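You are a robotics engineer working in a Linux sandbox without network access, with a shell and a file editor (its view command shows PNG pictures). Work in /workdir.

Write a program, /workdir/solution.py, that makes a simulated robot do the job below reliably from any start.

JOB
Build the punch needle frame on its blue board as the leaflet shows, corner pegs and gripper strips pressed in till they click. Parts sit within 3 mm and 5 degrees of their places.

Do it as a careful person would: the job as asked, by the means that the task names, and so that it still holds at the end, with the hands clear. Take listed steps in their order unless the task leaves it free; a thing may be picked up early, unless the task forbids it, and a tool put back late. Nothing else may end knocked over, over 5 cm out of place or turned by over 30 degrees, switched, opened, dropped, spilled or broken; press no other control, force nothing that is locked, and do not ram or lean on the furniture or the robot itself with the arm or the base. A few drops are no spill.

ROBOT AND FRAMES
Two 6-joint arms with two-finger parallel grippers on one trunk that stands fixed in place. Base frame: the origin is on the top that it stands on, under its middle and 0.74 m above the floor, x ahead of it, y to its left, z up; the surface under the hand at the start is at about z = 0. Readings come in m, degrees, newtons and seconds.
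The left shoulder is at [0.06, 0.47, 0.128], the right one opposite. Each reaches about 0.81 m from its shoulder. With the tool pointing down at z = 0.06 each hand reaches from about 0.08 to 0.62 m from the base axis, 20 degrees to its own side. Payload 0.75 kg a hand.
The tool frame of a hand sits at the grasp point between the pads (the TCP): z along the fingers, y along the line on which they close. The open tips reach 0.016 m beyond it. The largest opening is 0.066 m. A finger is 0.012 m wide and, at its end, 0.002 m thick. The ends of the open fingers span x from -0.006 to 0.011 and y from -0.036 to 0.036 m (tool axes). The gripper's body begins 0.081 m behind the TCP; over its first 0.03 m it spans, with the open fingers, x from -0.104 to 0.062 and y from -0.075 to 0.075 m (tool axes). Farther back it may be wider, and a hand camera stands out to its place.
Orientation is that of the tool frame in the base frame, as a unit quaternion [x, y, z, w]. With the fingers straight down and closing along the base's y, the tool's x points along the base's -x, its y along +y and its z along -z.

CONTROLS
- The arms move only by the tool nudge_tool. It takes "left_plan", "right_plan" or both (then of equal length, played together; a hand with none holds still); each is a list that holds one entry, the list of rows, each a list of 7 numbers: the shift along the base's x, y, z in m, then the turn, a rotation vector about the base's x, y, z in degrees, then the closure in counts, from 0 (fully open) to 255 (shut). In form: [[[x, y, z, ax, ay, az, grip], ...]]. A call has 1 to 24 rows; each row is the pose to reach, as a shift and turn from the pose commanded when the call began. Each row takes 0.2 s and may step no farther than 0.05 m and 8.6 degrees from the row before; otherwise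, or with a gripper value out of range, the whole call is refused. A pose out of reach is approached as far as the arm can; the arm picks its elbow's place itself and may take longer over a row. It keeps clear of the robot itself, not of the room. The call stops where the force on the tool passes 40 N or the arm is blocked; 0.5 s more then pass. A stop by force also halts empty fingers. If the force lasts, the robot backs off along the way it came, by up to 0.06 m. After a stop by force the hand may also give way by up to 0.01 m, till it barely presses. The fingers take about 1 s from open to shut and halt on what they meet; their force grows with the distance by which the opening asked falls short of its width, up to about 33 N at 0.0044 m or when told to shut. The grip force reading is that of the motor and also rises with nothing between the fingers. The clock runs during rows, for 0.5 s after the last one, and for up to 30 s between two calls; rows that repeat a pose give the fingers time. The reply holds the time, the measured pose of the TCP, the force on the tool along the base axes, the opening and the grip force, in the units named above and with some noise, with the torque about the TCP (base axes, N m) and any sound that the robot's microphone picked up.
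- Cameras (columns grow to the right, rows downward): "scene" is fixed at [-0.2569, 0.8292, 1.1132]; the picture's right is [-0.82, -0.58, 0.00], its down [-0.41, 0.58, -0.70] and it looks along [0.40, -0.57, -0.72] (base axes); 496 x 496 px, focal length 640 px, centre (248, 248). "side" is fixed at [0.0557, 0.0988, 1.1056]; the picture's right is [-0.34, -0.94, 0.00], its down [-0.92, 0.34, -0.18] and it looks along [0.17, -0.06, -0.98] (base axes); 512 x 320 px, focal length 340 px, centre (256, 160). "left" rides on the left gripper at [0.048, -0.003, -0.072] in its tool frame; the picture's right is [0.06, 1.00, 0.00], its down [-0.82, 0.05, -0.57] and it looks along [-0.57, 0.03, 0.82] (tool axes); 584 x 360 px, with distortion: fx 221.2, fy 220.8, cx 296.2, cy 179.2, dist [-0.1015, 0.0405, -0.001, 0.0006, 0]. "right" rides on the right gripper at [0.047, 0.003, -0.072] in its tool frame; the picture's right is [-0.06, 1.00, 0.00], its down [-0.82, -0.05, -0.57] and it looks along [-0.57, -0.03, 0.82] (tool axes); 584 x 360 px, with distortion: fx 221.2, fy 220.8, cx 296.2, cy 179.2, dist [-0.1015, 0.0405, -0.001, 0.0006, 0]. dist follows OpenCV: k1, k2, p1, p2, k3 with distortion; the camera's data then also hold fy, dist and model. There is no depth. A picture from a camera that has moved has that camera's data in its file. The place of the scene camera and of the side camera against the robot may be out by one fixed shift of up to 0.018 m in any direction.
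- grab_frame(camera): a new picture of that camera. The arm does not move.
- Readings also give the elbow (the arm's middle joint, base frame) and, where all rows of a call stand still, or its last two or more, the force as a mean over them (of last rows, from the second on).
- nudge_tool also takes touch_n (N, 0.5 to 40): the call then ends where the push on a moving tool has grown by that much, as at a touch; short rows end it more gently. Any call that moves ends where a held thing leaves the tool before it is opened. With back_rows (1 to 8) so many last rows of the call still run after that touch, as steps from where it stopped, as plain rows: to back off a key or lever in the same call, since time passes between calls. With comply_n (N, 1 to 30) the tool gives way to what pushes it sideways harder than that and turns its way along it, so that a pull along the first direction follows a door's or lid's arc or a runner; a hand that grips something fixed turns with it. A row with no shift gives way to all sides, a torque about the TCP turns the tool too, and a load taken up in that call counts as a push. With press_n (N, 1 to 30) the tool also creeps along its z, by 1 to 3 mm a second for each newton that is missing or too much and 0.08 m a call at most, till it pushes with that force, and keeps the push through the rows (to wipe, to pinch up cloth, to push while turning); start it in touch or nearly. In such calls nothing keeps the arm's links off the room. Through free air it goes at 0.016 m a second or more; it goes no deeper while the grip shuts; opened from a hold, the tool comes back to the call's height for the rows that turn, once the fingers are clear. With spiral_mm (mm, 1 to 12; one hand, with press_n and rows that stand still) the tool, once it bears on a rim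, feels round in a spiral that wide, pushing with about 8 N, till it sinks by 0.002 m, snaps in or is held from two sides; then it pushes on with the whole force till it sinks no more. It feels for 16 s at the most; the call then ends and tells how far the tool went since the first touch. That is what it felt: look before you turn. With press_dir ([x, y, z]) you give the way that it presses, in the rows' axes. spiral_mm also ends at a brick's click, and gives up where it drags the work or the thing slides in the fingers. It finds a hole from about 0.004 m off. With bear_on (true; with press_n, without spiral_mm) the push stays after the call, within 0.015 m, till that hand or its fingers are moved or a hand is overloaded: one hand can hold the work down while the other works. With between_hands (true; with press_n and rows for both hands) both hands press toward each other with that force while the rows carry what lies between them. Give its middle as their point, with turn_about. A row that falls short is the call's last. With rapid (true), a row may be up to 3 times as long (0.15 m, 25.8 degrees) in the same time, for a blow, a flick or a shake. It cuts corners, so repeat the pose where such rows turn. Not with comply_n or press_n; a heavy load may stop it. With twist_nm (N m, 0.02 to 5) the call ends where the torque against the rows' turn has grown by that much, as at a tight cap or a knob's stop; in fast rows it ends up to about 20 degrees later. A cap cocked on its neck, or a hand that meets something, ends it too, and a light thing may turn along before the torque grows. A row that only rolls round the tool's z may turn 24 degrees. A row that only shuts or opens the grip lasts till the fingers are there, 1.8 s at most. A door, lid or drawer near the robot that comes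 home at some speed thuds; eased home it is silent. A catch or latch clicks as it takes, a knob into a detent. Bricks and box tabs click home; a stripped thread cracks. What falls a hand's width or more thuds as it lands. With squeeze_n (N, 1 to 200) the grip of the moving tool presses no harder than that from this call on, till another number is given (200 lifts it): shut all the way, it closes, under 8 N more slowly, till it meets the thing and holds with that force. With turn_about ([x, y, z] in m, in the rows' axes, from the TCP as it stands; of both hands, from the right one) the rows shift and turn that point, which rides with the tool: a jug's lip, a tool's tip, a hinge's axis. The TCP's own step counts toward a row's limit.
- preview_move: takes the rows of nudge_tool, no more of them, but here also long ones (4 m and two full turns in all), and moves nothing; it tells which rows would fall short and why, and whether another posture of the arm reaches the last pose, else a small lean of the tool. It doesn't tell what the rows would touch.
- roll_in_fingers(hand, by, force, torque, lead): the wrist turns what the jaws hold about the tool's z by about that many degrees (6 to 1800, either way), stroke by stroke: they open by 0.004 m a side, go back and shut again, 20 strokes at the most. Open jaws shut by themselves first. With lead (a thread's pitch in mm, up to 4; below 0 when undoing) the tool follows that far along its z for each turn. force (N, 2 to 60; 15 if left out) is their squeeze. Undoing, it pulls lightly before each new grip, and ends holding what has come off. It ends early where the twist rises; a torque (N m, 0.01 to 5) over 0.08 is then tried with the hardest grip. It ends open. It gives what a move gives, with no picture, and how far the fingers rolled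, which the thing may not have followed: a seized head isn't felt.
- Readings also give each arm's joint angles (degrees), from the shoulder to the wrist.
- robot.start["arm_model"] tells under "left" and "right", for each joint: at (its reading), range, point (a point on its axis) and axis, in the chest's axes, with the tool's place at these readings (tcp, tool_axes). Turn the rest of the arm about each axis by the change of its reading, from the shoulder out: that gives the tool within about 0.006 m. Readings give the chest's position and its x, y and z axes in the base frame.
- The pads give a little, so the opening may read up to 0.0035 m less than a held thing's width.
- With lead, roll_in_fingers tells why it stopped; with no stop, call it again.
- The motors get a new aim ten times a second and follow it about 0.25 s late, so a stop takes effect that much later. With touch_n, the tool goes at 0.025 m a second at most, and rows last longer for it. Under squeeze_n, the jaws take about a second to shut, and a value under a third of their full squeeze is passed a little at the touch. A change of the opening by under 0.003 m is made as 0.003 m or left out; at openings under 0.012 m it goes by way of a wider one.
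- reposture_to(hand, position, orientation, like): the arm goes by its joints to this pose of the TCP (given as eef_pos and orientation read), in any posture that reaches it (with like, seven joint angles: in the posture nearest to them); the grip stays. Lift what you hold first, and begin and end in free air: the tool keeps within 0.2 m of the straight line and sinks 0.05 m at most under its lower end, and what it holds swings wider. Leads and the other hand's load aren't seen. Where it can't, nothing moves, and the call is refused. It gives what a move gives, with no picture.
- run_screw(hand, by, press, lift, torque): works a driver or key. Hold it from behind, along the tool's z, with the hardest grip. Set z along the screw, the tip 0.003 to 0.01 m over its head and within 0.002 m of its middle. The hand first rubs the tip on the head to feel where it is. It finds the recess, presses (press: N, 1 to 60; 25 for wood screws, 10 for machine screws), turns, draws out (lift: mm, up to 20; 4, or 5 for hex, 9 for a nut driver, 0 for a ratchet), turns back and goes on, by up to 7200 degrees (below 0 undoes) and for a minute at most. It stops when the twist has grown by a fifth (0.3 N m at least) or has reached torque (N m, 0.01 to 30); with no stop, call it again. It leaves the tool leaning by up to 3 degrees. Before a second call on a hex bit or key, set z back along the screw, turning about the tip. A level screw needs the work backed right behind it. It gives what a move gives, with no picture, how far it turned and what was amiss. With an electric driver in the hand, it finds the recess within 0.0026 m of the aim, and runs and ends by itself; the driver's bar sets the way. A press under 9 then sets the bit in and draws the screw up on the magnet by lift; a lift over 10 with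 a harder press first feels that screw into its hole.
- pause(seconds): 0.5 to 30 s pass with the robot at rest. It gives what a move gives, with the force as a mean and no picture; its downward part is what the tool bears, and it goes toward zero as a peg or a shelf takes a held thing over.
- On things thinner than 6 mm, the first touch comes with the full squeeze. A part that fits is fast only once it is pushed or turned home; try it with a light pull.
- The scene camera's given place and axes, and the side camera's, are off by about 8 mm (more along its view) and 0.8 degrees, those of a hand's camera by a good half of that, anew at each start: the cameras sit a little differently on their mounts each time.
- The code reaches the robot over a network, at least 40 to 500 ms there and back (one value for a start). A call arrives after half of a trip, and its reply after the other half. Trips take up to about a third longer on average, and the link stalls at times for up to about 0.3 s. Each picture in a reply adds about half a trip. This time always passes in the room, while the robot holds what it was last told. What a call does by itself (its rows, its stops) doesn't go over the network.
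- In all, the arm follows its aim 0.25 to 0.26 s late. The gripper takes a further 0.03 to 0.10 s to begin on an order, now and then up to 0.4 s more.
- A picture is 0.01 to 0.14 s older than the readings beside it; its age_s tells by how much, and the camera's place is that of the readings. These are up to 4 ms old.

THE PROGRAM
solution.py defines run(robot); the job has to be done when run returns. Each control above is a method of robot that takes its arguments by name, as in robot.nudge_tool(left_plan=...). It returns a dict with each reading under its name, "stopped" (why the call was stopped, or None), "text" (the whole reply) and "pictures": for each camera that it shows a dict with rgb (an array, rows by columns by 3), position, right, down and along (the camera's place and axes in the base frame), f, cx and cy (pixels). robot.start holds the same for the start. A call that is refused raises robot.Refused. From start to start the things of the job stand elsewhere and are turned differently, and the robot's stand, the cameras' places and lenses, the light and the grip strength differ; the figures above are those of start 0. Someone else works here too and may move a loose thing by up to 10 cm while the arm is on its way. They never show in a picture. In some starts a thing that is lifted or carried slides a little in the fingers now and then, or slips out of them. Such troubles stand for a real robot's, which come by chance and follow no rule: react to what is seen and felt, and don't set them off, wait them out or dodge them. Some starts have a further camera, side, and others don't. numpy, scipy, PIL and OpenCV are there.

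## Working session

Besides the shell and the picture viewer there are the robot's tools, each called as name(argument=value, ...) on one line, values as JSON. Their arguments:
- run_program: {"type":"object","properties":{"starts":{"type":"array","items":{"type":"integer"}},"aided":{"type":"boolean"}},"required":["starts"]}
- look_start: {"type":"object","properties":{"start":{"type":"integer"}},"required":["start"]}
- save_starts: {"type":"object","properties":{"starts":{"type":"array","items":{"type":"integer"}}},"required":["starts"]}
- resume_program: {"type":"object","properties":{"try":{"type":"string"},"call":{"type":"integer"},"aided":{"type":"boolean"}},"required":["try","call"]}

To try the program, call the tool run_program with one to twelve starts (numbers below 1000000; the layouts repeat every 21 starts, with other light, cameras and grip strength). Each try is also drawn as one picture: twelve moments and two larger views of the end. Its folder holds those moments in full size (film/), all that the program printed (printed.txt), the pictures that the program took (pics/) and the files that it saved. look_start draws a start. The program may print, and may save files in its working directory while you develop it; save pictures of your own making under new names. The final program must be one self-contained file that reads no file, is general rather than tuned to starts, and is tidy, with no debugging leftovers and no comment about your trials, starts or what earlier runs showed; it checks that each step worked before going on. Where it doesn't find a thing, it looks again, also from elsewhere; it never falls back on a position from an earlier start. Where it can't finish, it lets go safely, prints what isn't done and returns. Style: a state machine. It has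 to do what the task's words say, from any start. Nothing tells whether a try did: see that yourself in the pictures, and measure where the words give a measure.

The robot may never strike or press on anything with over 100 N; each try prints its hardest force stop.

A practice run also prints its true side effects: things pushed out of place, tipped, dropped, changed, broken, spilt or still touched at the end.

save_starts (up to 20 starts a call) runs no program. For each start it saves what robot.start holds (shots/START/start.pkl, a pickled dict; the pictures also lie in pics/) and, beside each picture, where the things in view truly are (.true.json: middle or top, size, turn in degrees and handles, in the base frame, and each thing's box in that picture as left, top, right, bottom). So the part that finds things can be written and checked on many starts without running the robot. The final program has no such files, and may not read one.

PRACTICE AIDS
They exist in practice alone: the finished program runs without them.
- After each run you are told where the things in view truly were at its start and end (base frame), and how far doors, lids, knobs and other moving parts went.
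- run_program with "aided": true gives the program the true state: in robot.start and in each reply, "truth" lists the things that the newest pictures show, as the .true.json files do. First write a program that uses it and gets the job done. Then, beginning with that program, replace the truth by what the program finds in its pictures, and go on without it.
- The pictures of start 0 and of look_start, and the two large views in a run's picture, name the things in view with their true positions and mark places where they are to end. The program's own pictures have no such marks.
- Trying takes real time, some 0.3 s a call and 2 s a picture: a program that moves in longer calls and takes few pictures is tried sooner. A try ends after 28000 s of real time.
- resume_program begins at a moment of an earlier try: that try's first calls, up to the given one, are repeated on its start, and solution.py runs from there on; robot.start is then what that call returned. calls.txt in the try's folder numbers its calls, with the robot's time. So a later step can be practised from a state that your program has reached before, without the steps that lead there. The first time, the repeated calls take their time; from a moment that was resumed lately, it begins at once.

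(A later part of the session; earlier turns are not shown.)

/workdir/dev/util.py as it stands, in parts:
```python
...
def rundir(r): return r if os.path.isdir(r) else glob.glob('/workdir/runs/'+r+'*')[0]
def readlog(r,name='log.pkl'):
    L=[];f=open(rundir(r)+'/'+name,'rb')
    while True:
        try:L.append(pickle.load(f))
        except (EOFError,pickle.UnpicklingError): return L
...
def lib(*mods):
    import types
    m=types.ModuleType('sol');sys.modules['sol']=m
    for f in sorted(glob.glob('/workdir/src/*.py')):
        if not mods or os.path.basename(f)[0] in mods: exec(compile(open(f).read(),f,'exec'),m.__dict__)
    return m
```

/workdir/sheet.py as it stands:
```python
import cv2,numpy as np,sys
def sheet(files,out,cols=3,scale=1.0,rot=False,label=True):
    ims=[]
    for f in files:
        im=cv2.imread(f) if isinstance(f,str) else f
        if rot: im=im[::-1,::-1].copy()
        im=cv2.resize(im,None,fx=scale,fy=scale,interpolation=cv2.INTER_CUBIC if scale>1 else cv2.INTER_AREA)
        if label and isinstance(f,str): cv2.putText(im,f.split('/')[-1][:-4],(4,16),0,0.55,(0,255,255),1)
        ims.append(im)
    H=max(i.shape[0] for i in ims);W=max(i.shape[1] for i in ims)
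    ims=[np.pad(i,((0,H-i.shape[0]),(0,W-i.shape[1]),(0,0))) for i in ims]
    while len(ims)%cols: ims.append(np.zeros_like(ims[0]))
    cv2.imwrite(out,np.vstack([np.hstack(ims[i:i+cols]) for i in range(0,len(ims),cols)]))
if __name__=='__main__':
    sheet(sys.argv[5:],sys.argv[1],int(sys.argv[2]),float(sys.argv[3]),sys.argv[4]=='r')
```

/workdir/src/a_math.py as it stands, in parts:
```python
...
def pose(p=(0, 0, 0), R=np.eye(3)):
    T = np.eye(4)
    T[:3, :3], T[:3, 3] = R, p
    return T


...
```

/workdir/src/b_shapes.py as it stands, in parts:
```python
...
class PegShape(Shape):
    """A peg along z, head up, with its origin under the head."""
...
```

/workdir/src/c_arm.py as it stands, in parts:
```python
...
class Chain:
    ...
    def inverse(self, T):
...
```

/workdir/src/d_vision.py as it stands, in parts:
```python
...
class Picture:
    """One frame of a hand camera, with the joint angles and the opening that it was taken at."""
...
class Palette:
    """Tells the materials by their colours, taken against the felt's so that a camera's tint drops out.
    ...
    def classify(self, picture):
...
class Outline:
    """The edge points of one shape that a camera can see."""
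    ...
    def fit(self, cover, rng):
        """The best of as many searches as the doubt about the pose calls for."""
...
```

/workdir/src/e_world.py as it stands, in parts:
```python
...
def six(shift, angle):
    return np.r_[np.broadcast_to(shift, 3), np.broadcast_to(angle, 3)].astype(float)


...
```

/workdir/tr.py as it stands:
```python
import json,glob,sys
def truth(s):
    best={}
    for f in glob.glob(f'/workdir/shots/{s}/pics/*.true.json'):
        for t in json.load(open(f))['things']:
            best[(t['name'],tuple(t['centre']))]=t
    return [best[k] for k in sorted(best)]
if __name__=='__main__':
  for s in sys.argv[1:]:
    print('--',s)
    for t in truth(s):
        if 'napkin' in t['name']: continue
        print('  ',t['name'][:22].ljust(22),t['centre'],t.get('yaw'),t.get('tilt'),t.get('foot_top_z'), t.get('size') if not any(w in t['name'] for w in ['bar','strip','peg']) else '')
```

```bash
cd /workdir; cat src/g_plan.py src/h_hand.py src/i_job.py
```

```text
# ------------------------------------------------------------------ planning

CARRY_HEIGHT, HOVER = 0.062, 0.045
HALF_TURN = pose(R=turn(Z * np.pi))
FINGER_LEVELS = np.array([0, 3, 6, 10, 14, 19, 25, 32, 42, 55]) / 1000
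PALM = np.array([*itertools.product((-0.035, 0.03), (-0.075, 0.075), (-0.081, -0.111)),
                 *itertools.product((-0.104, -0.05, 0.062), (-0.03, 0.03), (-0.081, -0.111, -0.16)),
                 *itertools.product((0.035, 0.065), (-0.022, 0.022), (-0.066,))])


def finger_points(opening):
    back, along, out, side = np.meshgrid(FINGER_LEVELS, np.linspace(0, 1, 4), (0, 1), (1, -1))
    x = -0.0014 - 0.367 * back + along * (0.0098 + 0.567 * back)
    return np.stack([x, side * (opening / 2 + out * (0.002 + 0.438 * back)), FINGER_TIP[2] - back], -1).reshape(-1, 3)


def hand_points(opening):
    return np.vstack([finger_points(opening), PALM])


def backed(T, distance):
    return shifted(T, -distance * T[:3, 2])


def other_hand(hand):
    return HANDS[1 - HANDS.index(hand)]


@dataclass
class Grasp:
    """The tool's pose in a part's frame, and the part's width between the pads."""
    tool: np.ndarray
    width: float
    cost: float = 0.0


def tips_at(point, R):
    return pose(point, R) @ pose(-FINGER_TIP)


def side_up(T):
    """The quarter turns about a bar's or a strip's length that bring its z to the face that lies up."""
    return pose(R=turn(X * np.pi / 2 * round(np.arctan2(-T[2, 1], T[2, 2]) / (np.pi / 2))))


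def beam_grasps(part, up, deep=False):
    """Grasps across a bar or a strip from the face `up`."""
    length, width, height = abs(up[:3, :3].T @ part.shape.high)
    depth = 0.015 if "bar" in part.kind else 0.008 if deep else 0.005
    reach = min(length - 0.012, 0.06)
    return [Grasp(up @ tips_at((along, 0, height - depth), turn(Z * flip) @ turn(Y * pitch * DEG) @ DOWN), 2 * width,
                  abs(along) * 25 + abs(pitch) / 20)
            for along in np.linspace(-reach, reach, 7) for flip in (0, np.pi) for pitch in (0, 15, -15, 30, -30)]


PEG_LYING = pose(R=turn(Y * np.pi / 2))


def shank_grasps():
    """Grasps of a lying peg by its shank, with its head free on the camera's side."""
    return [Grasp(inverse(PEG_LYING) @ pose(R=turn(X * roll * DEG)) @ tips_at((-0.010, 0, -0.0048), turn(Z * np.pi) @ DOWN),
                  2 * SHANK_RADIUS, abs(roll) / 25) for roll in (0, 10, -10, 20, -20)]


def lying_peg_grasps():
    """Any grasps of a lying peg: across its head, across its shank or from end to end."""
    places = ((HEAD_LENGTH / 2, 0, 2 * HEAD_RADIUS), (-0.012, 0, 2 * SHANK_RADIUS),
              ((HEAD_LENGTH - SHANK_LENGTH) / 2, np.pi / 2, HEAD_LENGTH + SHANK_LENGTH))
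    return [Grasp(inverse(PEG_LYING) @ pose((along, 0, 0), turn(Z * (yaw + flip)) @ turn(Y * pitch * DEG)) @ tips_at(-0.0048 * Z, DOWN),
                  width, abs(pitch) / 25 + 0.3 * bool(yaw))
            for along, yaw, width in places for flip in (0, np.pi) for pitch in (0, 20, -20)]


def upright_peg_grasps(head_up=True, pitches=(0,)):
    """Grasps of a peg from the end that is up."""
    end, width = (pose(0.0035 * Z), 2 * HEAD_RADIUS) if head_up else (pose(-0.009 * Z, DOWN), 2 * SHANK_RADIUS)
    return [Grasp(end @ tips_at((0, 0, 0), turn(Z * yaw * DEG) @ turn(Y * pitch * DEG) @ DOWN), width)
            for yaw in range(0, 360, 45) for pitch in pitches]


@dataclass
class Move:
    """A way to take a part, or to set it down."""
    cost: float = np.inf
    hand: str = None
    grasp: Grasp = None
    opening: float = None
    goal: np.ndarray = None

    def __bool__(self):
        return bool(np.isfinite(self.cost))


class Planner:
    """Chooses grasps and places that the arms reach and that leave the fingers room."""

    def __init__(self, world):
        self.world = world

    def posture(self, hand, T):
        return self.world.chains[hand].inverse(T) - self.world.errors[hand][OFFSET]

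    def awkwardness(self, hand, *poses):
        margin = min(joint_margin(self.posture(hand, T)) for T in poses)
        return np.inf if margin < 0 else max(0, 1 - margin / 0.25) ** 2

    def robot_gap(self, points):
        """From each point to the mast and the arms' feet."""
        height, gaps = points[..., 2], [norm(points[..., :2], axis=-1) - np.where(points[..., 2] < 0.07, 0.045, 0.033)]
        for chain in self.world.chains.values():
            away = norm(points[..., :2] - chain.shoulder[:2], axis=-1)
            gaps.append(away - np.interp(height, (0.02, 0.03, 0.08, 0.1, 0.14, 0.2), (0.105, 0.08, 0.08, 0.095, 0.095, 0.07)))
        return np.min(gaps, axis=0)

    def scenery_gap(self, points):
        """From each point to the zones of the leaflet behind the board and of the cloths beyond its ends."""
        if self.world.board.T is None:
            return np.ones(points.shape[:-1])
        u, v, height = np.moveaxis(carry(inverse(self.world.board.T), points), -1, 0)
        leaflet = np.maximum(BOARD_HALF[0] + 0.035 + 0.35 * height - u, abs(points[..., 1]) - 0.37)
        cloths = np.maximum.reduce([BOARD_HALF[1] + 0.05 - abs(v), abs(u) - 0.12, height - np.where(v > 0, 0.1, 0.06)])
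        return np.minimum(leaflet, cloths)

    def fixture_gap(self, points):
        return np.minimum(self.robot_gap(points), self.scenery_gap(points))

    def part_gap(self, points, ignore, reach=0.03):
        """From each point to the rack and to the parts that lie about, as far as `reach`."""
        gap = np.full(len(points), reach)
        for body in self.world.bodies:
            if body.T is not None and not body.holder and body is not ignore:
                local = carry(inverse(body.T), points)
                near = ((local > body.shape.low - reach) & (local < body.shape.high + reach)).all(1)
                if near.any():
                    gap[near] = np.minimum(gap[near], body.shape.distance(local[near]))
        return gap

    def strain(self, hand, T, width, part):
        """What speaks against the hand standing at T round a part, and the opening that leaves most room."""
        cost = self.awkwardness(hand, T, backed(T, HOVER))
        if not np.isfinite(cost):
            return cost, None
        room, opening = -1, None
        for spare in (0.009, 0.006, 0.004, 0.003, 0.002):
            if spare > room:
                points = carry(T, hand_points(width + 2 * spare))
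                floor = (points[:, 2] - ground(self.world, points)).min()
                gap = min(spare, self.part_gap(points, part, 0.01).min(), 3 * floor)
                if gap > room:
                    room, opening = gap, width + 2 * spare
        to_robot, to_scenery = self.robot_gap(points).min(), self.scenery_gap(points).min()
        if room < 0.0008 or to_robot < -0.01 or to_scenery < -0.05:
            return np.inf, None
        return cost + (0.003 / room) ** 2 + (max(0, 0.015 - to_robot) / 0.007) ** 2 + (max(0, 0.015 - to_scenery) / 0.015) ** 2, opening

    def best_place(self, hand, part, grasp, goals, bound=np.inf):
        """The best of the goals, each a cost and a pose of the part, for a part held in that grasp."""
        best = Move()
        for cost, goal in sorted(goals, key=lambda g: g[0]):
            if cost < min(best.cost, bound):
                strain, opening = self.strain(hand, goal @ grasp.tool, grasp.width, part)
                if cost + strain < best.cost:
                    best = Move(cost + strain, hand, grasp, opening, goal)
        return best

    def best_pick(self, hands, part, grasps, goals=None):
        """The best hand and grasp for taking a part, with a view to the goals."""
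        best = Move()
        for grasp, hand in itertools.product(sorted(grasps, key=lambda g: g.cost), hands):
            if grasp.cost < best.cost:
                cost, opening = self.strain(hand, part.T @ grasp.tool, grasp.width, part)
                cost += grasp.cost
                if goals is not None and cost < best.cost:
                    cost += self.best_place(hand, part, grasp, goals, best.cost - cost).cost
                if cost < best.cost:
                    best = Move(cost, hand, grasp, opening)
        return best

    def best_meeting(self, giver, part, grasps):
        """Where the other hand can best take a held part, with both tools leaning alike toward each other."""
        taker, held, best = other_hand(giver), inverse(part.T), Move()
        points = hand_points(0.03)
        for grasp in sorted(grasps, key=lambda g: g.cost):
            apart = norm(carry(held, PALM)[:, None] - carry(grasp.tool, points), axis=2).min()
            base = grasp.cost + (0.03 / apart) ** 4
            down, across = unit(held[:3, 2] + grasp.tool[:3, 2]), unit(held[:3, 2] - grasp.tool[:3, 2])
            toward = Y * np.sign(self.world.chains[taker].shoulder[1])
            square = np.c_[toward, np.cross(-Z, toward), -Z] @ np.array([across, np.cross(down, across), down])
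            lowest = np.vstack([carry(held, points), carry(grasp.tool, points), part.shape.corners])
            for x, y, yaw, lean in itertools.product((0.24, 0.29, 0.34), (-0.07, 0), (0, 25, -25), (0, 15, -15, -30)):
                cost = base + abs(yaw) / 100 + abs(lean) / 100 + 2 * abs(y + 0.07)
                if cost < best.cost:
                    R = turn(Z * yaw * DEG) @ turn(Y * lean * DEG) @ square
                    T = pose((x, y, CARRY_HEIGHT + 0.01 - (lowest @ R[2]).min()), R)
                    cost += self.awkwardness(giver, T @ held, backed(T @ held, HOVER))
                    cost += self.awkwardness(taker, T @ grasp.tool, backed(T @ grasp.tool, HOVER))
                    if cost < best.cost:
                        best = Move(cost, taker, grasp, grasp.width + 0.016, T)
        return best

    def spots(self, part, hands, site, count=8):
        """Free level places, away from the frame's site and in reach of the hands, as (cost, x, y, yaw)."""
        cell, low = 0.005, np.array([0.0, -0.6])
        grid = np.dstack([*(low[:, None, None] + cell * np.indices((110, 250))), np.full((110, 250), 0.012)])
        edge = (abs(carry(inverse(self.world.board.T), grid)[..., :2]) - BOARD_HALF).max(-1)
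        to_site = (abs(carry(inverse(site), grid)[..., :2]) - SITE_HALF).max(-1)
        free = np.minimum.reduce([self.part_gap(grid.reshape(-1, 3), part, 0.05).reshape(edge.shape),
                                  self.fixture_gap(grid), to_site, abs(edge) + 0.014])
        centres = grid[::3, ::3, :2].reshape(-1, 2)
        costs = np.where(edge[::3, ::3].ravel() < 0, 0.0, 4.0 if part.kind == "long bar" else 0.6)
        costs += norm(centres - self.world.locate(part)[0][:2, 3], axis=1) + np.maximum(centres[:, 0] - 0.38, 0) * 20
        for hand in hands:
            radius = norm(centres - self.world.chains[hand].shoulder[:2], axis=1)
            costs += np.where((radius > 0.2) & (radius < 0.56), (np.maximum(radius - 0.45, 0) / 0.12) ** 2, np.inf)
        length, width = (SHANK_LENGTH, HEAD_RADIUS) if part.kind == "peg" else part.shape.high[:2]
        found = []
        for yaw in np.arange(0, 180, 15) * DEG:
            points = centres[:, None] + np.outer(np.linspace(-length, length, 15), turn(Z * yaw)[:2, 0])
            gaps = lookup(free.astype(np.float32), ((points - low) / cell)[..., ::-1]) - width
            room = np.minimum(gaps.min(1) * 1.6, gaps[:, 5:10].min(1))
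            level = np.ptp(lookup(np.sign(edge).astype(np.float32), ((points - low) / cell)[..., ::-1]), axis=1) == 0
            total = np.where(level & (room > 0.014), costs + (0.02 / np.clip(room, 0.014, 0.035)) ** 2, np.inf)
            found.append((total.min(), *centres[total.argmin()], yaw))
        return [spot for spot in sorted(found)[:count] if np.isfinite(spot[0])]

# ------------------------------------------------------------------ hands

JOINT_SETS = np.array(list(itertools.product((0, 1), repeat=6)))[1:]
JOINT_JUMP = np.array([0.08, 0.08, 0.1, 0.2, 0.25, 0.2]) * DEG


class Setback(Exception):
    """A step went otherwise than planned."""


def viewpoint(target, yaw, distance, slant=0.0):
    """The tool's pose at which the free part of its camera's picture shows the target."""
    sight = turn(-Y * 16 * DEG) @ Z
    R = turn(Z * yaw) @ turn(Y * (16 * DEG - slant)) @ DOWN
    return pose(np.array(target) - R @ (sight * distance + (0.047, 0, -0.071)), R)


class Hand:
    """An arm with its gripper and its camera, moved in the terms of the room."""

    def __init__(self, arm, world, planner, palette):
        self.arm, self.name, self.world, self.planner, self.palette = arm, arm.name, world, planner, palette
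        self.side = 1 if self.name == "left" else -1
        self.other = None

    @property
    def T(self):
        return self.world.tool(self.name, self.arm.q)[0]

    @property
    def load(self):
        return next((part for part in self.world.parts if part.holder == self.name), None)

    def points(self):
        """Points on the hand and on what it holds, in the tool frame."""
        points, part = hand_points(self.arm.width), self.load
        if part:
            corners = part.shape.corners
            points = np.vstack([points, carry(part.T, np.linspace(corners[:4], corners[4:], 9).reshape(-1, 3))])
        return points

    def take_readings(self):
        self.other.arm.read(self.arm.reply)
        for hand in (self, self.other):
            self.world.follow_arm(hand.name, hand.arm.q)

    def snap(self):
        self.arm.rest()
        self.take_readings()
        frame = self.arm.robot.grab_frame(camera=self.name)["pictures"][self.name]
        q = self.arm.chain.inverse(camera_pose(frame) @ inverse(self.world.stated_mount[self.name]))
        picture = Picture(frame, self.name, q, self.arm.width)
        self.palette.classify(picture)
        return picture

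    def look(self):
        picture = self.snap()
        self.world.observe(picture)
        return picture

    def open_to(self, width):
        if abs(width - self.arm.width) > 0.0015 or self.arm.grip == 255:
            self.arm.set_opening(width)

    def close(self):
        self.arm.set_opening(0)
        self.arm.rest()
        self.take_readings()

    def run(self, postures, **options):
        free = self.arm.run(postures, **options)
        self.take_readings()
        if not free:
            raise Setback(f"the {self.name} arm was stopped: {self.arm.reply['stopped']}")

    def slide(self, goal, stride=0.012):
        """Goes straight to a pose nearby."""
        self.run(self.arm.line(self.arm.T, self.world.reading_for(self.name, goal), stride))

    def raised(self, T):
        """The pose above T in which all clears the parts, drawn in as far as the arm's reach calls for."""
        T = shifted(T, Z * max(0, CARRY_HEIGHT - carry(T, self.points())[:, 2].min()))
        inward = unit((self.arm.chain.shoulder - T[:3, 3]) * (1, 1, 0))
        for _ in range(10):
            if self.planner.posture(self.name, T)[2] > JOINT_LOW[2]:
                break
            T = shifted(T, 0.004 * inward)
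        return T

    def risk(self, postures):
        """How near a way comes to the fixtures, the parts, the other hand and the joints' limits."""
        offset = self.world.errors[self.name][OFFSET]
        points = np.array([carry(self.arm.chain.forward(q + offset)[0], self.points()[::3]) for q in postures])
        other = carry(self.other.T, self.other.points()[::7])
        gaps = (self.planner.fixture_gap(points).min(1) - 0.025, points[..., 2].min(1) - CARRY_HEIGHT + 0.004,
                norm(points[:, ::3, None] - other, axis=3).min((1, 2)) - 0.08, np.array([joint_margin(q) for q in postures]))
        return sum(max(0, min(0, gap[0], gap[-1]) - gap.min()) for gap in gaps) + 1e-4 * len(postures)

    def travel(self, goal):
        """Goes up, over and down, by way of the board's middle where the direct way is tight."""
        arm, reading = self.arm, lambda T: self.world.reading_for(self.name, T)
        start, end = self.raised(self.T), self.raised(goal)
        middle = (start[:3, 3] + end[:3, 3]) / 2
        hubs = [middle + 0.02 * Z] + [np.array([0.3, y, middle[2] + 0.01]) for y in (middle[1], 0.25 * self.side)]
        routes = []
        for vias in [[]] + [[pose(hub, T[:3, :3]) for T in (start, end)] for hub in hubs]:
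            stops = [arm.chain.inverse(reading(T)) for T in (start, *vias, end)]
            routes.append([stops[0]] + [q for a, b in zip(stops, stops[1:]) for q in arm.between(a, b)])
            if self.risk(routes[-1]) < 0.008:
                break
        route = min(routes, key=self.risk)
        self.run(arm.line(arm.T, reading(start), 0.02) + route[1:] + arm.line(reading(end), reading(goal), 0.02))

    def settle(self, goal, marks, tolerance, tries=8, scale=np.diag([1, 1, 0.4])):
        """Turns as few joints as will do till the marks, points in the tool frame, are where the goal has them."""
        arm, aim = self.arm, self.world.reading_for(self.name, goal)
        for attempt in range(tries + 1):
            T, points, axes = arm.chain.forward(arm.q)
            at = carry(T, marks)
            miss = (carry(aim, marks) - at) @ scale
            worst = norm(miss, axis=1).max()
            if worst < tolerance or attempt == tries:
                return worst
            wanted = np.r_[miss.ravel() / np.sqrt(len(at)), 0.015 * step_between(T, aim)[3:]]
            levers = np.cross(axes[:, None], at - points[:, None]) @ scale / np.sqrt(len(at))
            J = np.c_[levers.reshape(6, -1), 0.015 * axes].T
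            options = []
            for moved in JOINT_SETS:
                K = J * moved
                change = np.linalg.solve(K.T @ K + 1e-5 * np.eye(6), K.T @ wanted)
                options.append((norm(wanted - K @ change) ** 2 + norm(K * JOINT_JUMP) ** 2, change))
            self.run([arm.q + min(options, key=lambda option: option[0])[1]])

    def see(self, *bodies):
        """Looks, and makes sure that these are where they are thought to be."""
        picture = self.look()
        for body in bodies:
            if body.seen != self.world.clock:
                raise Setback(f"the {body.kind} is not where it was")
        return picture

    def take(self, part, move):
        """From over the part: closes round it, and makes sure that the pads have its width between them."""
        aim = lambda: self.world.locate(part)[0] @ move.grasp.tool
        depth = FINGER_TIP[2] - carry(inverse(move.grasp.tool), part.shape.corners)[:, 2].clip(0).min() + 0.005
        self.open_to(move.opening)
        self.slide(backed(aim(), depth))
        self.look()
        self.settle(backed(aim(), depth), FINGER_TIP[None], 0.0007, tries=4)
        self.slide(aim(), 0.008)
        self.settle(aim(), FINGER_TIP[None], 0.001, tries=2, scale=np.eye(3))
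        self.close()
        if not -0.0037 < self.arm.width - move.grasp.width < 0.002:
            raise Setback(f"the fingers missed the {part.kind}")
        self.world.grip(part, self.name, inverse(move.grasp.tool))

    def let_go(self, opening):
        part = self.load
        self.open_to(opening)
        self.world.rehome(part, None)
        self.world.loosen(part, six(0.002, 0.1) if part.kind == "peg" else six(0.0007, (0.015, 0.015, 0.005)))
        self.slide(backed(self.T, HOVER))

    def park(self):
        if self.side * self.T[1, 3] < 0.36 or self.T[2, 3] < 0.12:
            self.travel(pose((0.28, 0.42 * self.side, 0.16), turn(-Z * self.side * 30 * DEG) @ DOWN))

# ------------------------------------------------------------------ the job

SURVEY_VIEWS = ((0.28, 0.02, -90, 15), (0.28, 0.16, -90, 0), (0.3, 0.3, -90, 0), (0.3, 0.44, -90, 0),
                (0.42, 0.36, 0, 0), (0.38, 0.1, 0, 10), (0.2, 0.14, 0, 0), (0.09, 0.17, 0, -10))


class Job:
    def __init__(self, robot):
        arms = {name: Arm(robot, name) for name in HANDS}
        self.world, self.palette = World(arms, robot.start), Palette()
        self.planner = Planner(self.world)
        self.hands = {name: Hand(arms[name], self.world, self.planner, self.palette) for name in HANDS}
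        for name, hand in self.hands.items():
            hand.other = self.hands[other_hand(name)]

    def sweep(self):
        pictures = []
        for hand in self.hands.values():
            hand.other.park()
            for x, y, yaw, slant in SURVEY_VIEWS:
                hand.travel(viewpoint((x, y * hand.side, 0), yaw * hand.side * DEG, 0.32, slant * DEG))
                pictures.append(hand.snap())
        return pictures

    def survey(self):
        world, pictures = self.world, self.sweep()
        by_hand = [[p for p in pictures if p.hand == name] for name in HANDS]
        for own in by_hand:
            world.learn_mount(own)
        for picture in pictures:
            world.observe(picture)
        if not find_board(world, pictures):
            raise Setback("no board")
        for own in by_hand:
            lock_on_board(world, own)
        for picture in pictures:
            world.observe(picture)
        find_parts(world, pictures)
        for picture in pictures:
            world.observe(picture)
```

```bash
cd /workdir; cat dev/log.py dev/e1.py dev/e2.py dev/lk.py dev/q.py dev/q2.py dev/util.py; cat build.sh
```

```text
# ---- dev only
import pickle, time, os, sys, io
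np.set_printoptions(suppress=True,precision=2,linewidth=200)
class LogRobot:
    def __init__(s, robot):
        s.r=robot; s.start=robot.start; s.Refused=robot.Refused; s.n=0; s.f=open('log.pkl','wb'); s.put('start',{},robot.start)
    def put(s,name,kw,r):
        r=dict(r)
        if r.get('pictures'): r['pictures']={k:{a:b for a,b in p.items() if a!='rgb'} for k,p in r['pictures'].items()}
        pickle.dump((s.n,name,kw,r),s.f); s.f.flush()
    def __getattr__(s,name):
        def f(**kw):
            s.n+=1
            r=getattr(s.r,name)(**kw); s.put(name,kw,r)
            for p in (r.get('pictures') or {}).values(): p['n']=s.n
            if r.get('stopped') or any('sound' in k or 'hear' in k for k in r): note('  !',name,{k:v for k,v in r.items() if k=='stopped' and v or 'sound' in k or 'hear' in k})
            return r
        return f
ROBOT_LOG=[None]
def note(*a):
    with open('notes.txt','a') as f: print(ROBOT_LOG[0].n if ROBOT_LOG[0] else '',*a,file=f)
def _by_name(n): return globals()[n]
class Dumper(pickle.Pickler):
    def persistent_id(s,o):
        if isinstance(o,type) and globals().get(o.__name__) is o and o.__module__==Dumper.__module__: return o.__name__
        if isinstance(o,LogRobot): return 'ROBOT'
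        if isinstance(o,Palette): return 'PALETTE'
        if isinstance(o,Picture): return 'NONE'
class Loader(pickle.Unpickler):
    def persistent_load(s,n): return ROBOT_LOG[0] if n=='ROBOT' else s.palette if n=='PALETTE' else None if n=='NONE' else globals()[n]
def snapshot(job,tag=''):
    os.makedirs('snap',exist_ok=True)
    with open(f'snap/{ROBOT_LOG[0].n}.pkl','wb') as f: Dumper(f).dump((job,job.palette.felts))
def load_snapshot(path):
    L=Loader(open(path,'rb'));L.palette=Palette();job,L.palette.felts=L.load();return job
_observe=World.observe
def _logged(s,pic):
    _observe(s,pic)
    if ROBOT_LOG[0] and not hasattr(pic,'logged'):
        pic.logged=1
        note('  look',pic.hand[0],' '.join(f"{s.bodies.index(b)}{'h' if b.holder else ''}:{m.quality:.2f}" for b,m in pic.matches.items()))
        with open('looks.pkl','ab') as f: pickle.dump((ROBOT_LOG[0].n,pic.hand,[(s.bodies.index(b),m.pixels.astype('f4'),m.agrees,m.quality) for b,m in pic.matches.items()],[None if b.T is None else s.locate(b)[0] for b in s.bodies],pic.camera),f)
World.observe=_logged
def begin(robot):
    robot=ROBOT_LOG[0]=LogRobot(robot)
    if robot.start['t']>0:
        path=open('/workdir/resume.txt').read().strip();job=load_snapshot(path);robot.n=int(os.path.basename(path)[:-4])
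        note('resumed',path,[norm(h.arm.T[:3,3]-robot.start[h.name+'_eef_pos']).round(4) for h in job.hands.values()] if 'left_eef_pos' in robot.start else '')
        return job
    return Job(robot)
def rel(T): return np.r_[T[:3,3]*1e3,turn_of(T[:3,:3])/DEG]
def fetch(job,part,goals,hands=('left',)):
    m=job.planner.best_pick(hands,part,beam_grasps(part,side_up(part.T)),goals);h=job.hands[m.hand]
    note('pick',m.cost,m.opening,rel(m.grasp.tool))
    h.other.park();h.open_to(FULL_OPENING);h.travel(backed(part.T@m.grasp.tool,HOVER));h.see(part)
    h.take(part,m);note('held',h.arm.width,h.arm.reply[h.name+'_finger_force'],rel(part.T@m.grasp.tool))
    h.slide(h.raised(h.T));h.look();note('held',rel(part.T@m.grasp.tool))
    return h,m
def run(robot):
    job=begin(robot);W=job.world
    for h in job.hands.values(): h.arm.command,h.arm.way,h.arm.play=h.arm.q,np.zeros(6),PLAY
    site=flat(W.board.T[0,3]-.02,.12,.02,np.pi/2)
    bars=sorted([b for b in W.parts if b.kind=='long bar'],key=lambda b:b.T[1,3])
    for part,y in zip(bars,(-.08,.08)):
        slot=lambda:site@pose((0,y,0))
        goals=[(0,slot()),(0,slot()@HALF_TURN)]
        h,m=fetch(job,part,goals)
        pl=job.planner.best_place('left',part,Grasp(inverse(part.T),.03),goals);note('place',pl.cost)
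        aim=lambda up:shifted(pl.goal,Z*up)@inverse(part.T)
        h.travel(aim(.03));h.look();h.slide(aim(.004));h.look();note('held',rel(part.T@m.grasp.tool))
        marks=carry(part.T,[X*.1,-X*.1])
        for k in range(3):
            n=ROBOT_LOG[0].n;h.slide(aim(.015));h.slide(aim(.002));e0=rel(inverse(aim(.002))@h.T)
            w=h.settle(aim(.002),marks,.0004,tries=10,scale=np.diag([1,.4,.15]));note('settle',e0,round(w*1e3,2),ROBOT_LOG[0].n-n-2,h.arm.play/DEG)
        h.slide(aim(0));note('down',rel(inverse(pl.goal)@W.locate(part)[0]),h.arm.force)
        h.look();note('down',rel(inverse(pl.goal)@W.locate(part)[0]))
        h.let_go(pl.opening);note('free',rel(inverse(pl.goal)@part.T));h.look();note('free',rel(inverse(pl.goal)@part.T))
        h.open_to(FULL_OPENING);h.slide(backed(h.T,.04));h.look();note('free',rel(inverse(pl.goal)@part.T),rel(part.T))
        if y<0: site=part.T@(np.eye(4) if part.T[1,0]>0 else HALF_TURN)@pose((0,.08,0))
    job.site=site;snapshot(job)
def rel(T): return np.r_[T[:3,3]*1e3,turn_of(T[:3,:3])/DEG]
def fetch(job,part,goals,hands=('left',)):
    m=job.planner.best_pick(hands,part,beam_grasps(part,side_up(part.T)),goals);h=job.hands[m.hand]
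    note('pick',m.cost,m.opening,rel(m.grasp.tool))
    h.other.park();h.open_to(FULL_OPENING);h.travel(backed(part.T@m.grasp.tool,HOVER));h.see(part)
    h.take(part,m);note('held',h.arm.width,h.arm.reply[h.name+'_finger_force'],rel(part.T@m.grasp.tool))
    h.slide(h.raised(h.T));h.look();note('held',rel(part.T@m.grasp.tool))
    return h,m
def run(robot):
    job=begin(robot);W=job.world;site=job.site;L,R=job.hands['left'],job.hands['right']
    for p in W.parts[8:]: W.lay_flat(p)
    opts=[(job.planner.best_pick(['right'],p,shank_grasps()),p) for p in W.parts[8:]];note([o[0].cost for o in opts])
    m,part=min(opts,key=lambda o:o[0].cost)
    L.park();R.open_to(FULL_OPENING);R.travel(backed(part.T@m.grasp.tool,HOVER));R.see(part)
    R.slide(backed(part.T@m.grasp.tool,HOVER));R.see(part);m=job.planner.best_pick(['right'],part,shank_grasps());note(m.cost,m.opening)
    R.take(part,m);note('held',R.arm.width,rel(part.T@m.grasp.tool));R.slide(R.raised(R.T));R.look();note('held',rel(part.T@m.grasp.tool));snapshot(job)
    part.T=unspun(part.T,Z)
    mm=job.planner.best_meeting('right',part,upright_peg_grasps());note('meet',mm.cost,rel(mm.goal),rel(inverse(part.T)),rel(mm.grasp.tool))
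    R.travel(mm.goal@inverse(part.T));R.look();L.open_to(.05)
    L.travel(backed(W.locate(part)[0]@mm.grasp.tool,HOVER));L.look();R.look();snapshot(job)
    L.take(part,mm);note('held',L.arm.width,rel(part.T@mm.grasp.tool));R.open_to(.03);R.slide(backed(R.T,HOVER));L.look();note('held',rel(part.T@mm.grasp.tool))
    R.park();snapshot(job)
"""lk.py run n n n [-s scale] [-c x0,y0,x1,y1] [-r raw] : overlays"""
from util import *
A=sys.argv[2:];sc=1.5;crop=None;raw='-r' in A;A=[a for a in A if a!='-r']
if '-s' in A: i=A.index('-s');sc=float(A[i+1]);A=A[:i]+A[i+2:]
if '-c' in A: i=A.index('-c');crop=list(map(int,A[i+1].split(',')));A=A[:i]+A[i+2:]
d=rundir(sys.argv[1]);K={l[0]:l for l in readlog(d,'looks.pkl')}
F=sorted((f for f in glob.glob(d+'/pics/*.png') if not os.path.basename(f).startswith('000_')),key=lambda f:int(os.path.basename(f).split('_')[0]))
G=[n for n,name,kw,r in readlog(d) if name=='grab_frame'];F=dict(zip(G,F[len(F)-len(G):]));ims=[]
for n in map(int,A):
    n=min(F,key=lambda k:abs(k-n));im=cv2.resize(cv2.imread(F[n]),None,fx=sc,fy=sc,interpolation=cv2.INTER_CUBIC)
    for b,px,ag,q in (K[n][2] if n in K and not raw else []):
        for u,a in zip(px,ag): cv2.circle(im,tuple(((u+.5)*sc).astype(int)),1,(0,255,0) if a else (0,0,255),-1)
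        cv2.putText(im,f'{b}:{q:.2f}',tuple((px.mean(0)*sc).astype(int)),0,.45,(255,255,0),1)
    if crop: im=im[int(crop[1]*sc):int(crop[3]*sc),int(crop[0]*sc):int(crop[2]*sc)].copy()
    cv2.putText(im,str(n),(5,20),0,.7,(0,255,255),2);ims.append(im)
sheet(ims,'/workdir/v/a.png',max(1,min(len(ims),1800//ims[0].shape[1])))
"""q.py run n0 n1 : joint angles, forces per call"""
from util import *
S=lib('a','b','c')
L=readlog(sys.argv[1]);a,b=int(sys.argv[2]),int(sys.argv[3])
M=readlog('009_start0')[0][3];C={h:S.Chain(M['arm_model'][h],np.array(M['chest position'])) for h in('left','right')}
np.set_printoptions(precision=1)
for n,name,kw,r in L:
    if a<=n<=b and name!='grab_frame':
        for h in C:
            if h+'_plan' in kw or (name=='pause' and len(sys.argv)>4 and h==sys.argv[4]):
                T=S.pose(r[h+'_eef_pos'],S.Rotation.from_quat(r[h+'_orientation']).as_matrix());row=np.array(kw[h+'_plan'][0][-1]) if name!='pause' else np.zeros(7)
                print(n,h[0],len(kw.get(h+'_plan',[[]])[0]),row[:3]*1e3,{k:v for k,v in kw.items() if 'plan' not in k} or '','->',T[:3,3]*1e3,C[h].inverse(T)/S.DEG,'F',np.array(r[h+'_ft_force']),'w%.1f'%(r[h+'_grip_width']*1e3),[(k,v) for k,v in r.items() if v is not None and not k.startswith(('left','right','chest','t','pict'))] or '')
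from util import *
S=lib('a','b','c')
L=[]
for r in sys.argv[1].split(','): L+=readlog(r)[bool(L):]
a,b=int(sys.argv[2]),int(sys.argv[3]);h=sys.argv[4]
M=L[0][3];C=S.Chain(M['arm_model'][h],np.array(M['chest position']))
P=lambda r:S.pose(r[h+'_eef_pos'],S.Rotation.from_quat(r[h+'_orientation']).as_matrix())
np.set_printoptions(precision=2,formatter={'float':lambda x:'%5.2f'%x})
cmd=P(M);q0=C.inverse(cmd);c0=q0
for n,name,kw,r in L:
    if name=='grab_frame' or name=='start': continue
    if h+'_plan' in kw:
        row=np.array(kw[h+'_plan'][0][-1]);cmd=S.nudged(cmd,np.r_[row[:3],row[3:6]*S.DEG])
    q=C.inverse(P(r));c=C.inverse(cmd);T,p,ax=C.forward(q)
    tau=np.cross(ax,T[:3,3]-p)@r[h+'_ft_force']+ax@r[h+'_ft_torque']
    if a<=n<=b: print(n,name[0],'dc',np.clip((c-c0)/S.DEG,-9,9),'dq',np.clip((q-q0)/S.DEG,-9,9),'lead',(c-q)/S.DEG,'tau',tau)
    q0,c0=q,c
import sys,pickle,cv2,numpy as np,glob,os
sys.path.insert(0,'/workdir')
from sheet import sheet
from tr import truth
np.set_printoptions(suppress=True,precision=3,linewidth=200)
def rundir(r): return r if os.path.isdir(r) else glob.glob('/workdir/runs/'+r+'*')[0]
def readlog(r,name='log.pkl'):
    L=[];f=open(rundir(r)+'/'+name,'rb')
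    while True:
        try:L.append(pickle.load(f))
        except (EOFError,pickle.UnpicklingError): return L
def frames(r):
    """(n, hand, picture dict, last reading)"""
    d=rundir(r);last=None;out=[];F=iter(sorted((f for f in glob.glob(d+'/pics/*.png') if not os.path.basename(f).startswith('000_')),key=lambda f:int(os.path.basename(f).split('_')[0])))
    for n,name,kw,rep in readlog(r):
        if 'left_eef_pos' in rep:last=rep
        if name in('grab_frame','start'):
            for h,p in rep['pictures'].items():
                f=next(F) if n else f'{d}/pics/000_{h}.png'
                if h in('left','right'): out.append((n,h,dict(p,n=n,rgb=cv2.imread(f)[:,:,::-1].copy()),last))
    return out
def lib(*mods):
    import types
    m=types.ModuleType('sol');sys.modules['sol']=m
    for f in sorted(glob.glob('/workdir/src/*.py')):
        if not mods or os.path.basename(f)[0] in mods: exec(compile(open(f).read(),f,'exec'),m.__dict__)
    return m
#!/bin/bash
# build.sh files... -> solution.py
cd /workdir; cat "$@" > solution.py; python3 -c "import ast;ast.parse(open('solution.py').read())" && wc -l solution.py
```

```bash
cd /workdir/dev; export OMP_NUM_THREADS=1; cat ../runs/016*/notes.txt; python3 lk.py 016 268 279 288 298 -s 3 -c 170,100,440,330 -r
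```

```text
247 resumed /workdir/runs/015_start30/snap/247.pkl [np.float64(0.0002), np.float64(0.0)]
247 [0.11111111111111113, np.float64(0.22967993957385546), np.float64(0.9432082779017342), np.float64(2.6384939133523275)]
251   look r 0:1.00 5:0.99 2:0.86 8:0.96 1:0.88 9:0.86 4:0.94 3:0.83 10:0.86 6:0.94
254   look r 0:1.00 2:0.87 8:0.94 1:0.90 3:0.92 12:0.71 6:0.95 9:0.95 10:0.83 4:0.93 5:1.00
254 0.11111111111111113 0.026
258   look r 0:0.99 1:0.81 9:0.92 6:0.81 10:0.94 4:0.92 5:0.94
265 held 0.0066 [-0.26  0.   -0.82  0.   -0.08 -0.  ]
268   look r 0:1.00 6:0.97 1:0.91 12:0.73 9h:0.77 10:0.82 5:0.95 4:0.98
268 held [ 0.46  0.02  0.3   0.03  1.57 -0.29]
268 meet 0.12515304279828462 [240.   -70.    93.33 -34.57  34.57  85.1 ] [ -11.01    0.02  -13.95 -128.86    0.32 -125.39] [ -3.5   0.   19.  180.   -0.    0. ]
273   look r 9h:0.89 0:1.00 2:0.92 8:0.99 1:0.97 4:0.92
277   look l 9h:0.82 0:0.86 6:0.96 7:0.90 11:0.50 5:0.99
279   look r 0:1.00 1:1.00 2:0.95 8:0.98 4:0.92 9h:0.89
283   look l 0:0.85 6:0.99 7:0.95 9h:0.83 5:0.97 11:0.94 10:1.00
292 held 0.0162 [ 0.01  0.   -0.3   0.    0.14  0.  ]
296   look l 0:1.00 6:0.97 7:0.93 5:0.99 9h:0.96 10:0.92 11:0.84
296 held [-0.51  0.02 -0.47 -0.07  0.21  0.  ]
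```

View /workdir/v/a.png

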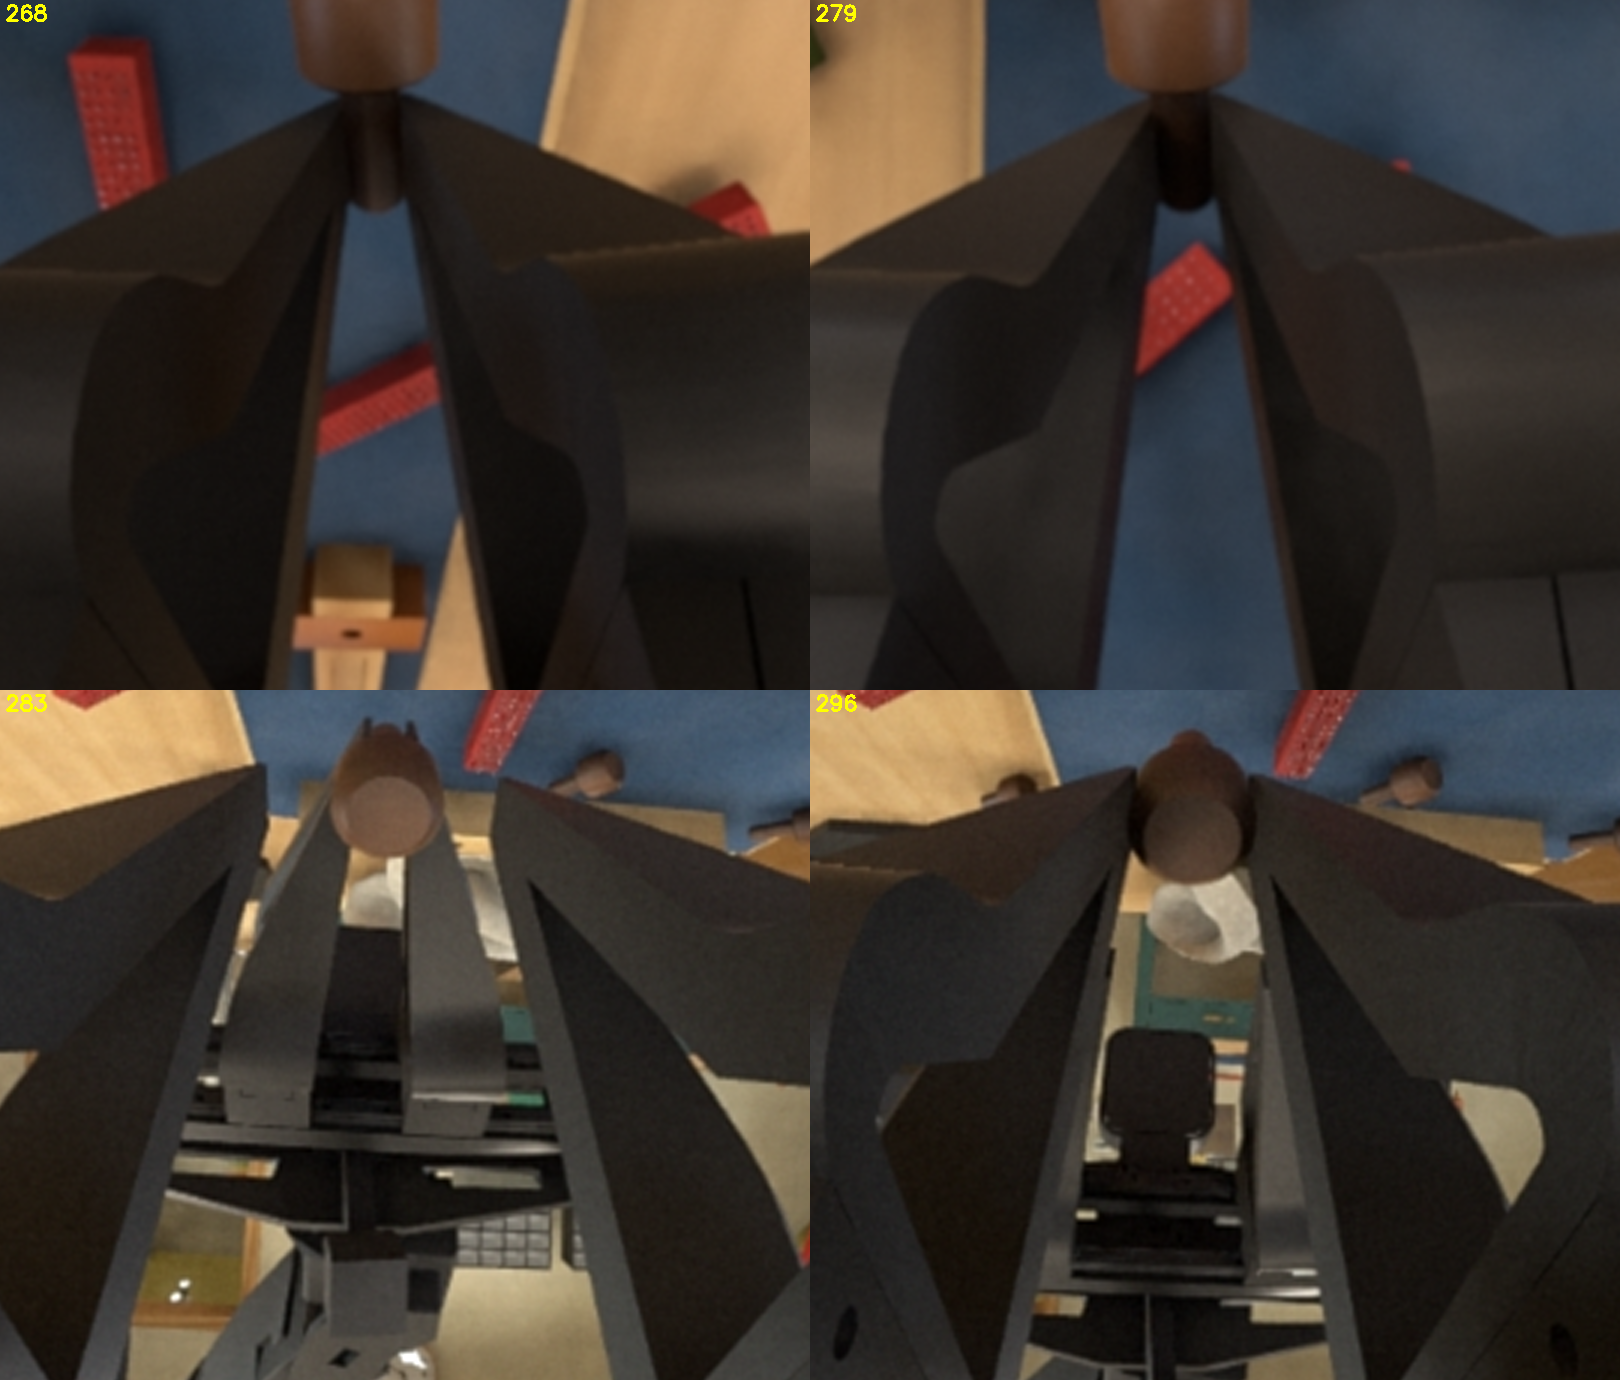

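```bash
cd /workdir/dev; export OMP_NUM_THREADS=1; cat > t8.py <<'E'
from util import *
S=lib()
d=rundir('016');K={l[0]:l for l in readlog(d,'looks.pkl')}
G=[(n,r) for n,name,kw,r in readlog(d) if name=='grab_frame']
F=sorted((f for f in glob.glob(d+'/pics/*.png') if not os.path.basename(f).startswith('000_')),key=lambda f:int(os.path.basename(f).split('_')[0]))
F=F[len(F)-len(G):];pal=S.Palette();P=[]
M=S.inverse(S.pose((0.047,0,-.072)))
for (n,r),f in zip(G,F):
    h=K[n][1];p=S.Picture(dict(r['pictures'][h],rgb=cv2.imread(f)[:,:,::-1].copy()),h,None,.03);pal.classify(p);p.room=np.full((360,584),10.);P.append((n,p,K[n][4],K[n][3][9]))
rng=np.random.default_rng(0)
for L in (.0135,.014,.0145):
  for rt in (.006,.0065,.007):
    for ch in (.002,.0025,.003,.004):
        S.PegShape.PROFILE=((L,rt),(L-ch,.009),(.001,.009),(0,.008),(0,.004),(-.02,.004),(-.021,.003));sh=S.PegShape();q=[]
        for n,p,C,T in P:
            if n in (258,268,273,277,279,283,296):
                o=S.Outline(p,C,sh,T,[]);m=o.fit(np.diag(S.six(.0007,.03)**2),rng);q.append(m.edges)
        print(L,rt,ch,np.round(q,2),np.mean(q).round(3))
E
python3 t8.py | sort -k11 -n | awk '{print}' | sort -t']' -k2 -n | tail -8
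```

```text
0.014 0.007 0.002 [1.   0.87 0.92 0.81 0.92 0.82 0.97] 0.902
0.0145 0.006 0.002 [0.97 0.88 0.95 0.82 0.92 0.83 0.94] 0.902
0.0145 0.006 0.003 [1.   0.93 0.98 0.74 0.92 0.74 1.  ] 0.904
0.014 0.0065 0.003 [0.98 0.92 0.94 0.77 0.94 0.81 1.  ] 0.908
0.0145 0.0065 0.003 [1.   0.95 0.97 0.81 0.92 0.71 1.  ] 0.908
0.014 0.0065 0.0025 [0.98 0.9  0.94 0.81 0.92 0.81 1.  ] 0.909
0.0145 0.006 0.0025 [1.   0.88 0.97 0.81 0.92 0.82 0.97] 0.91
0.0145 0.006 0.004 [1.   0.92 0.95 0.8  0.94 0.77 1.  ] 0.912
```

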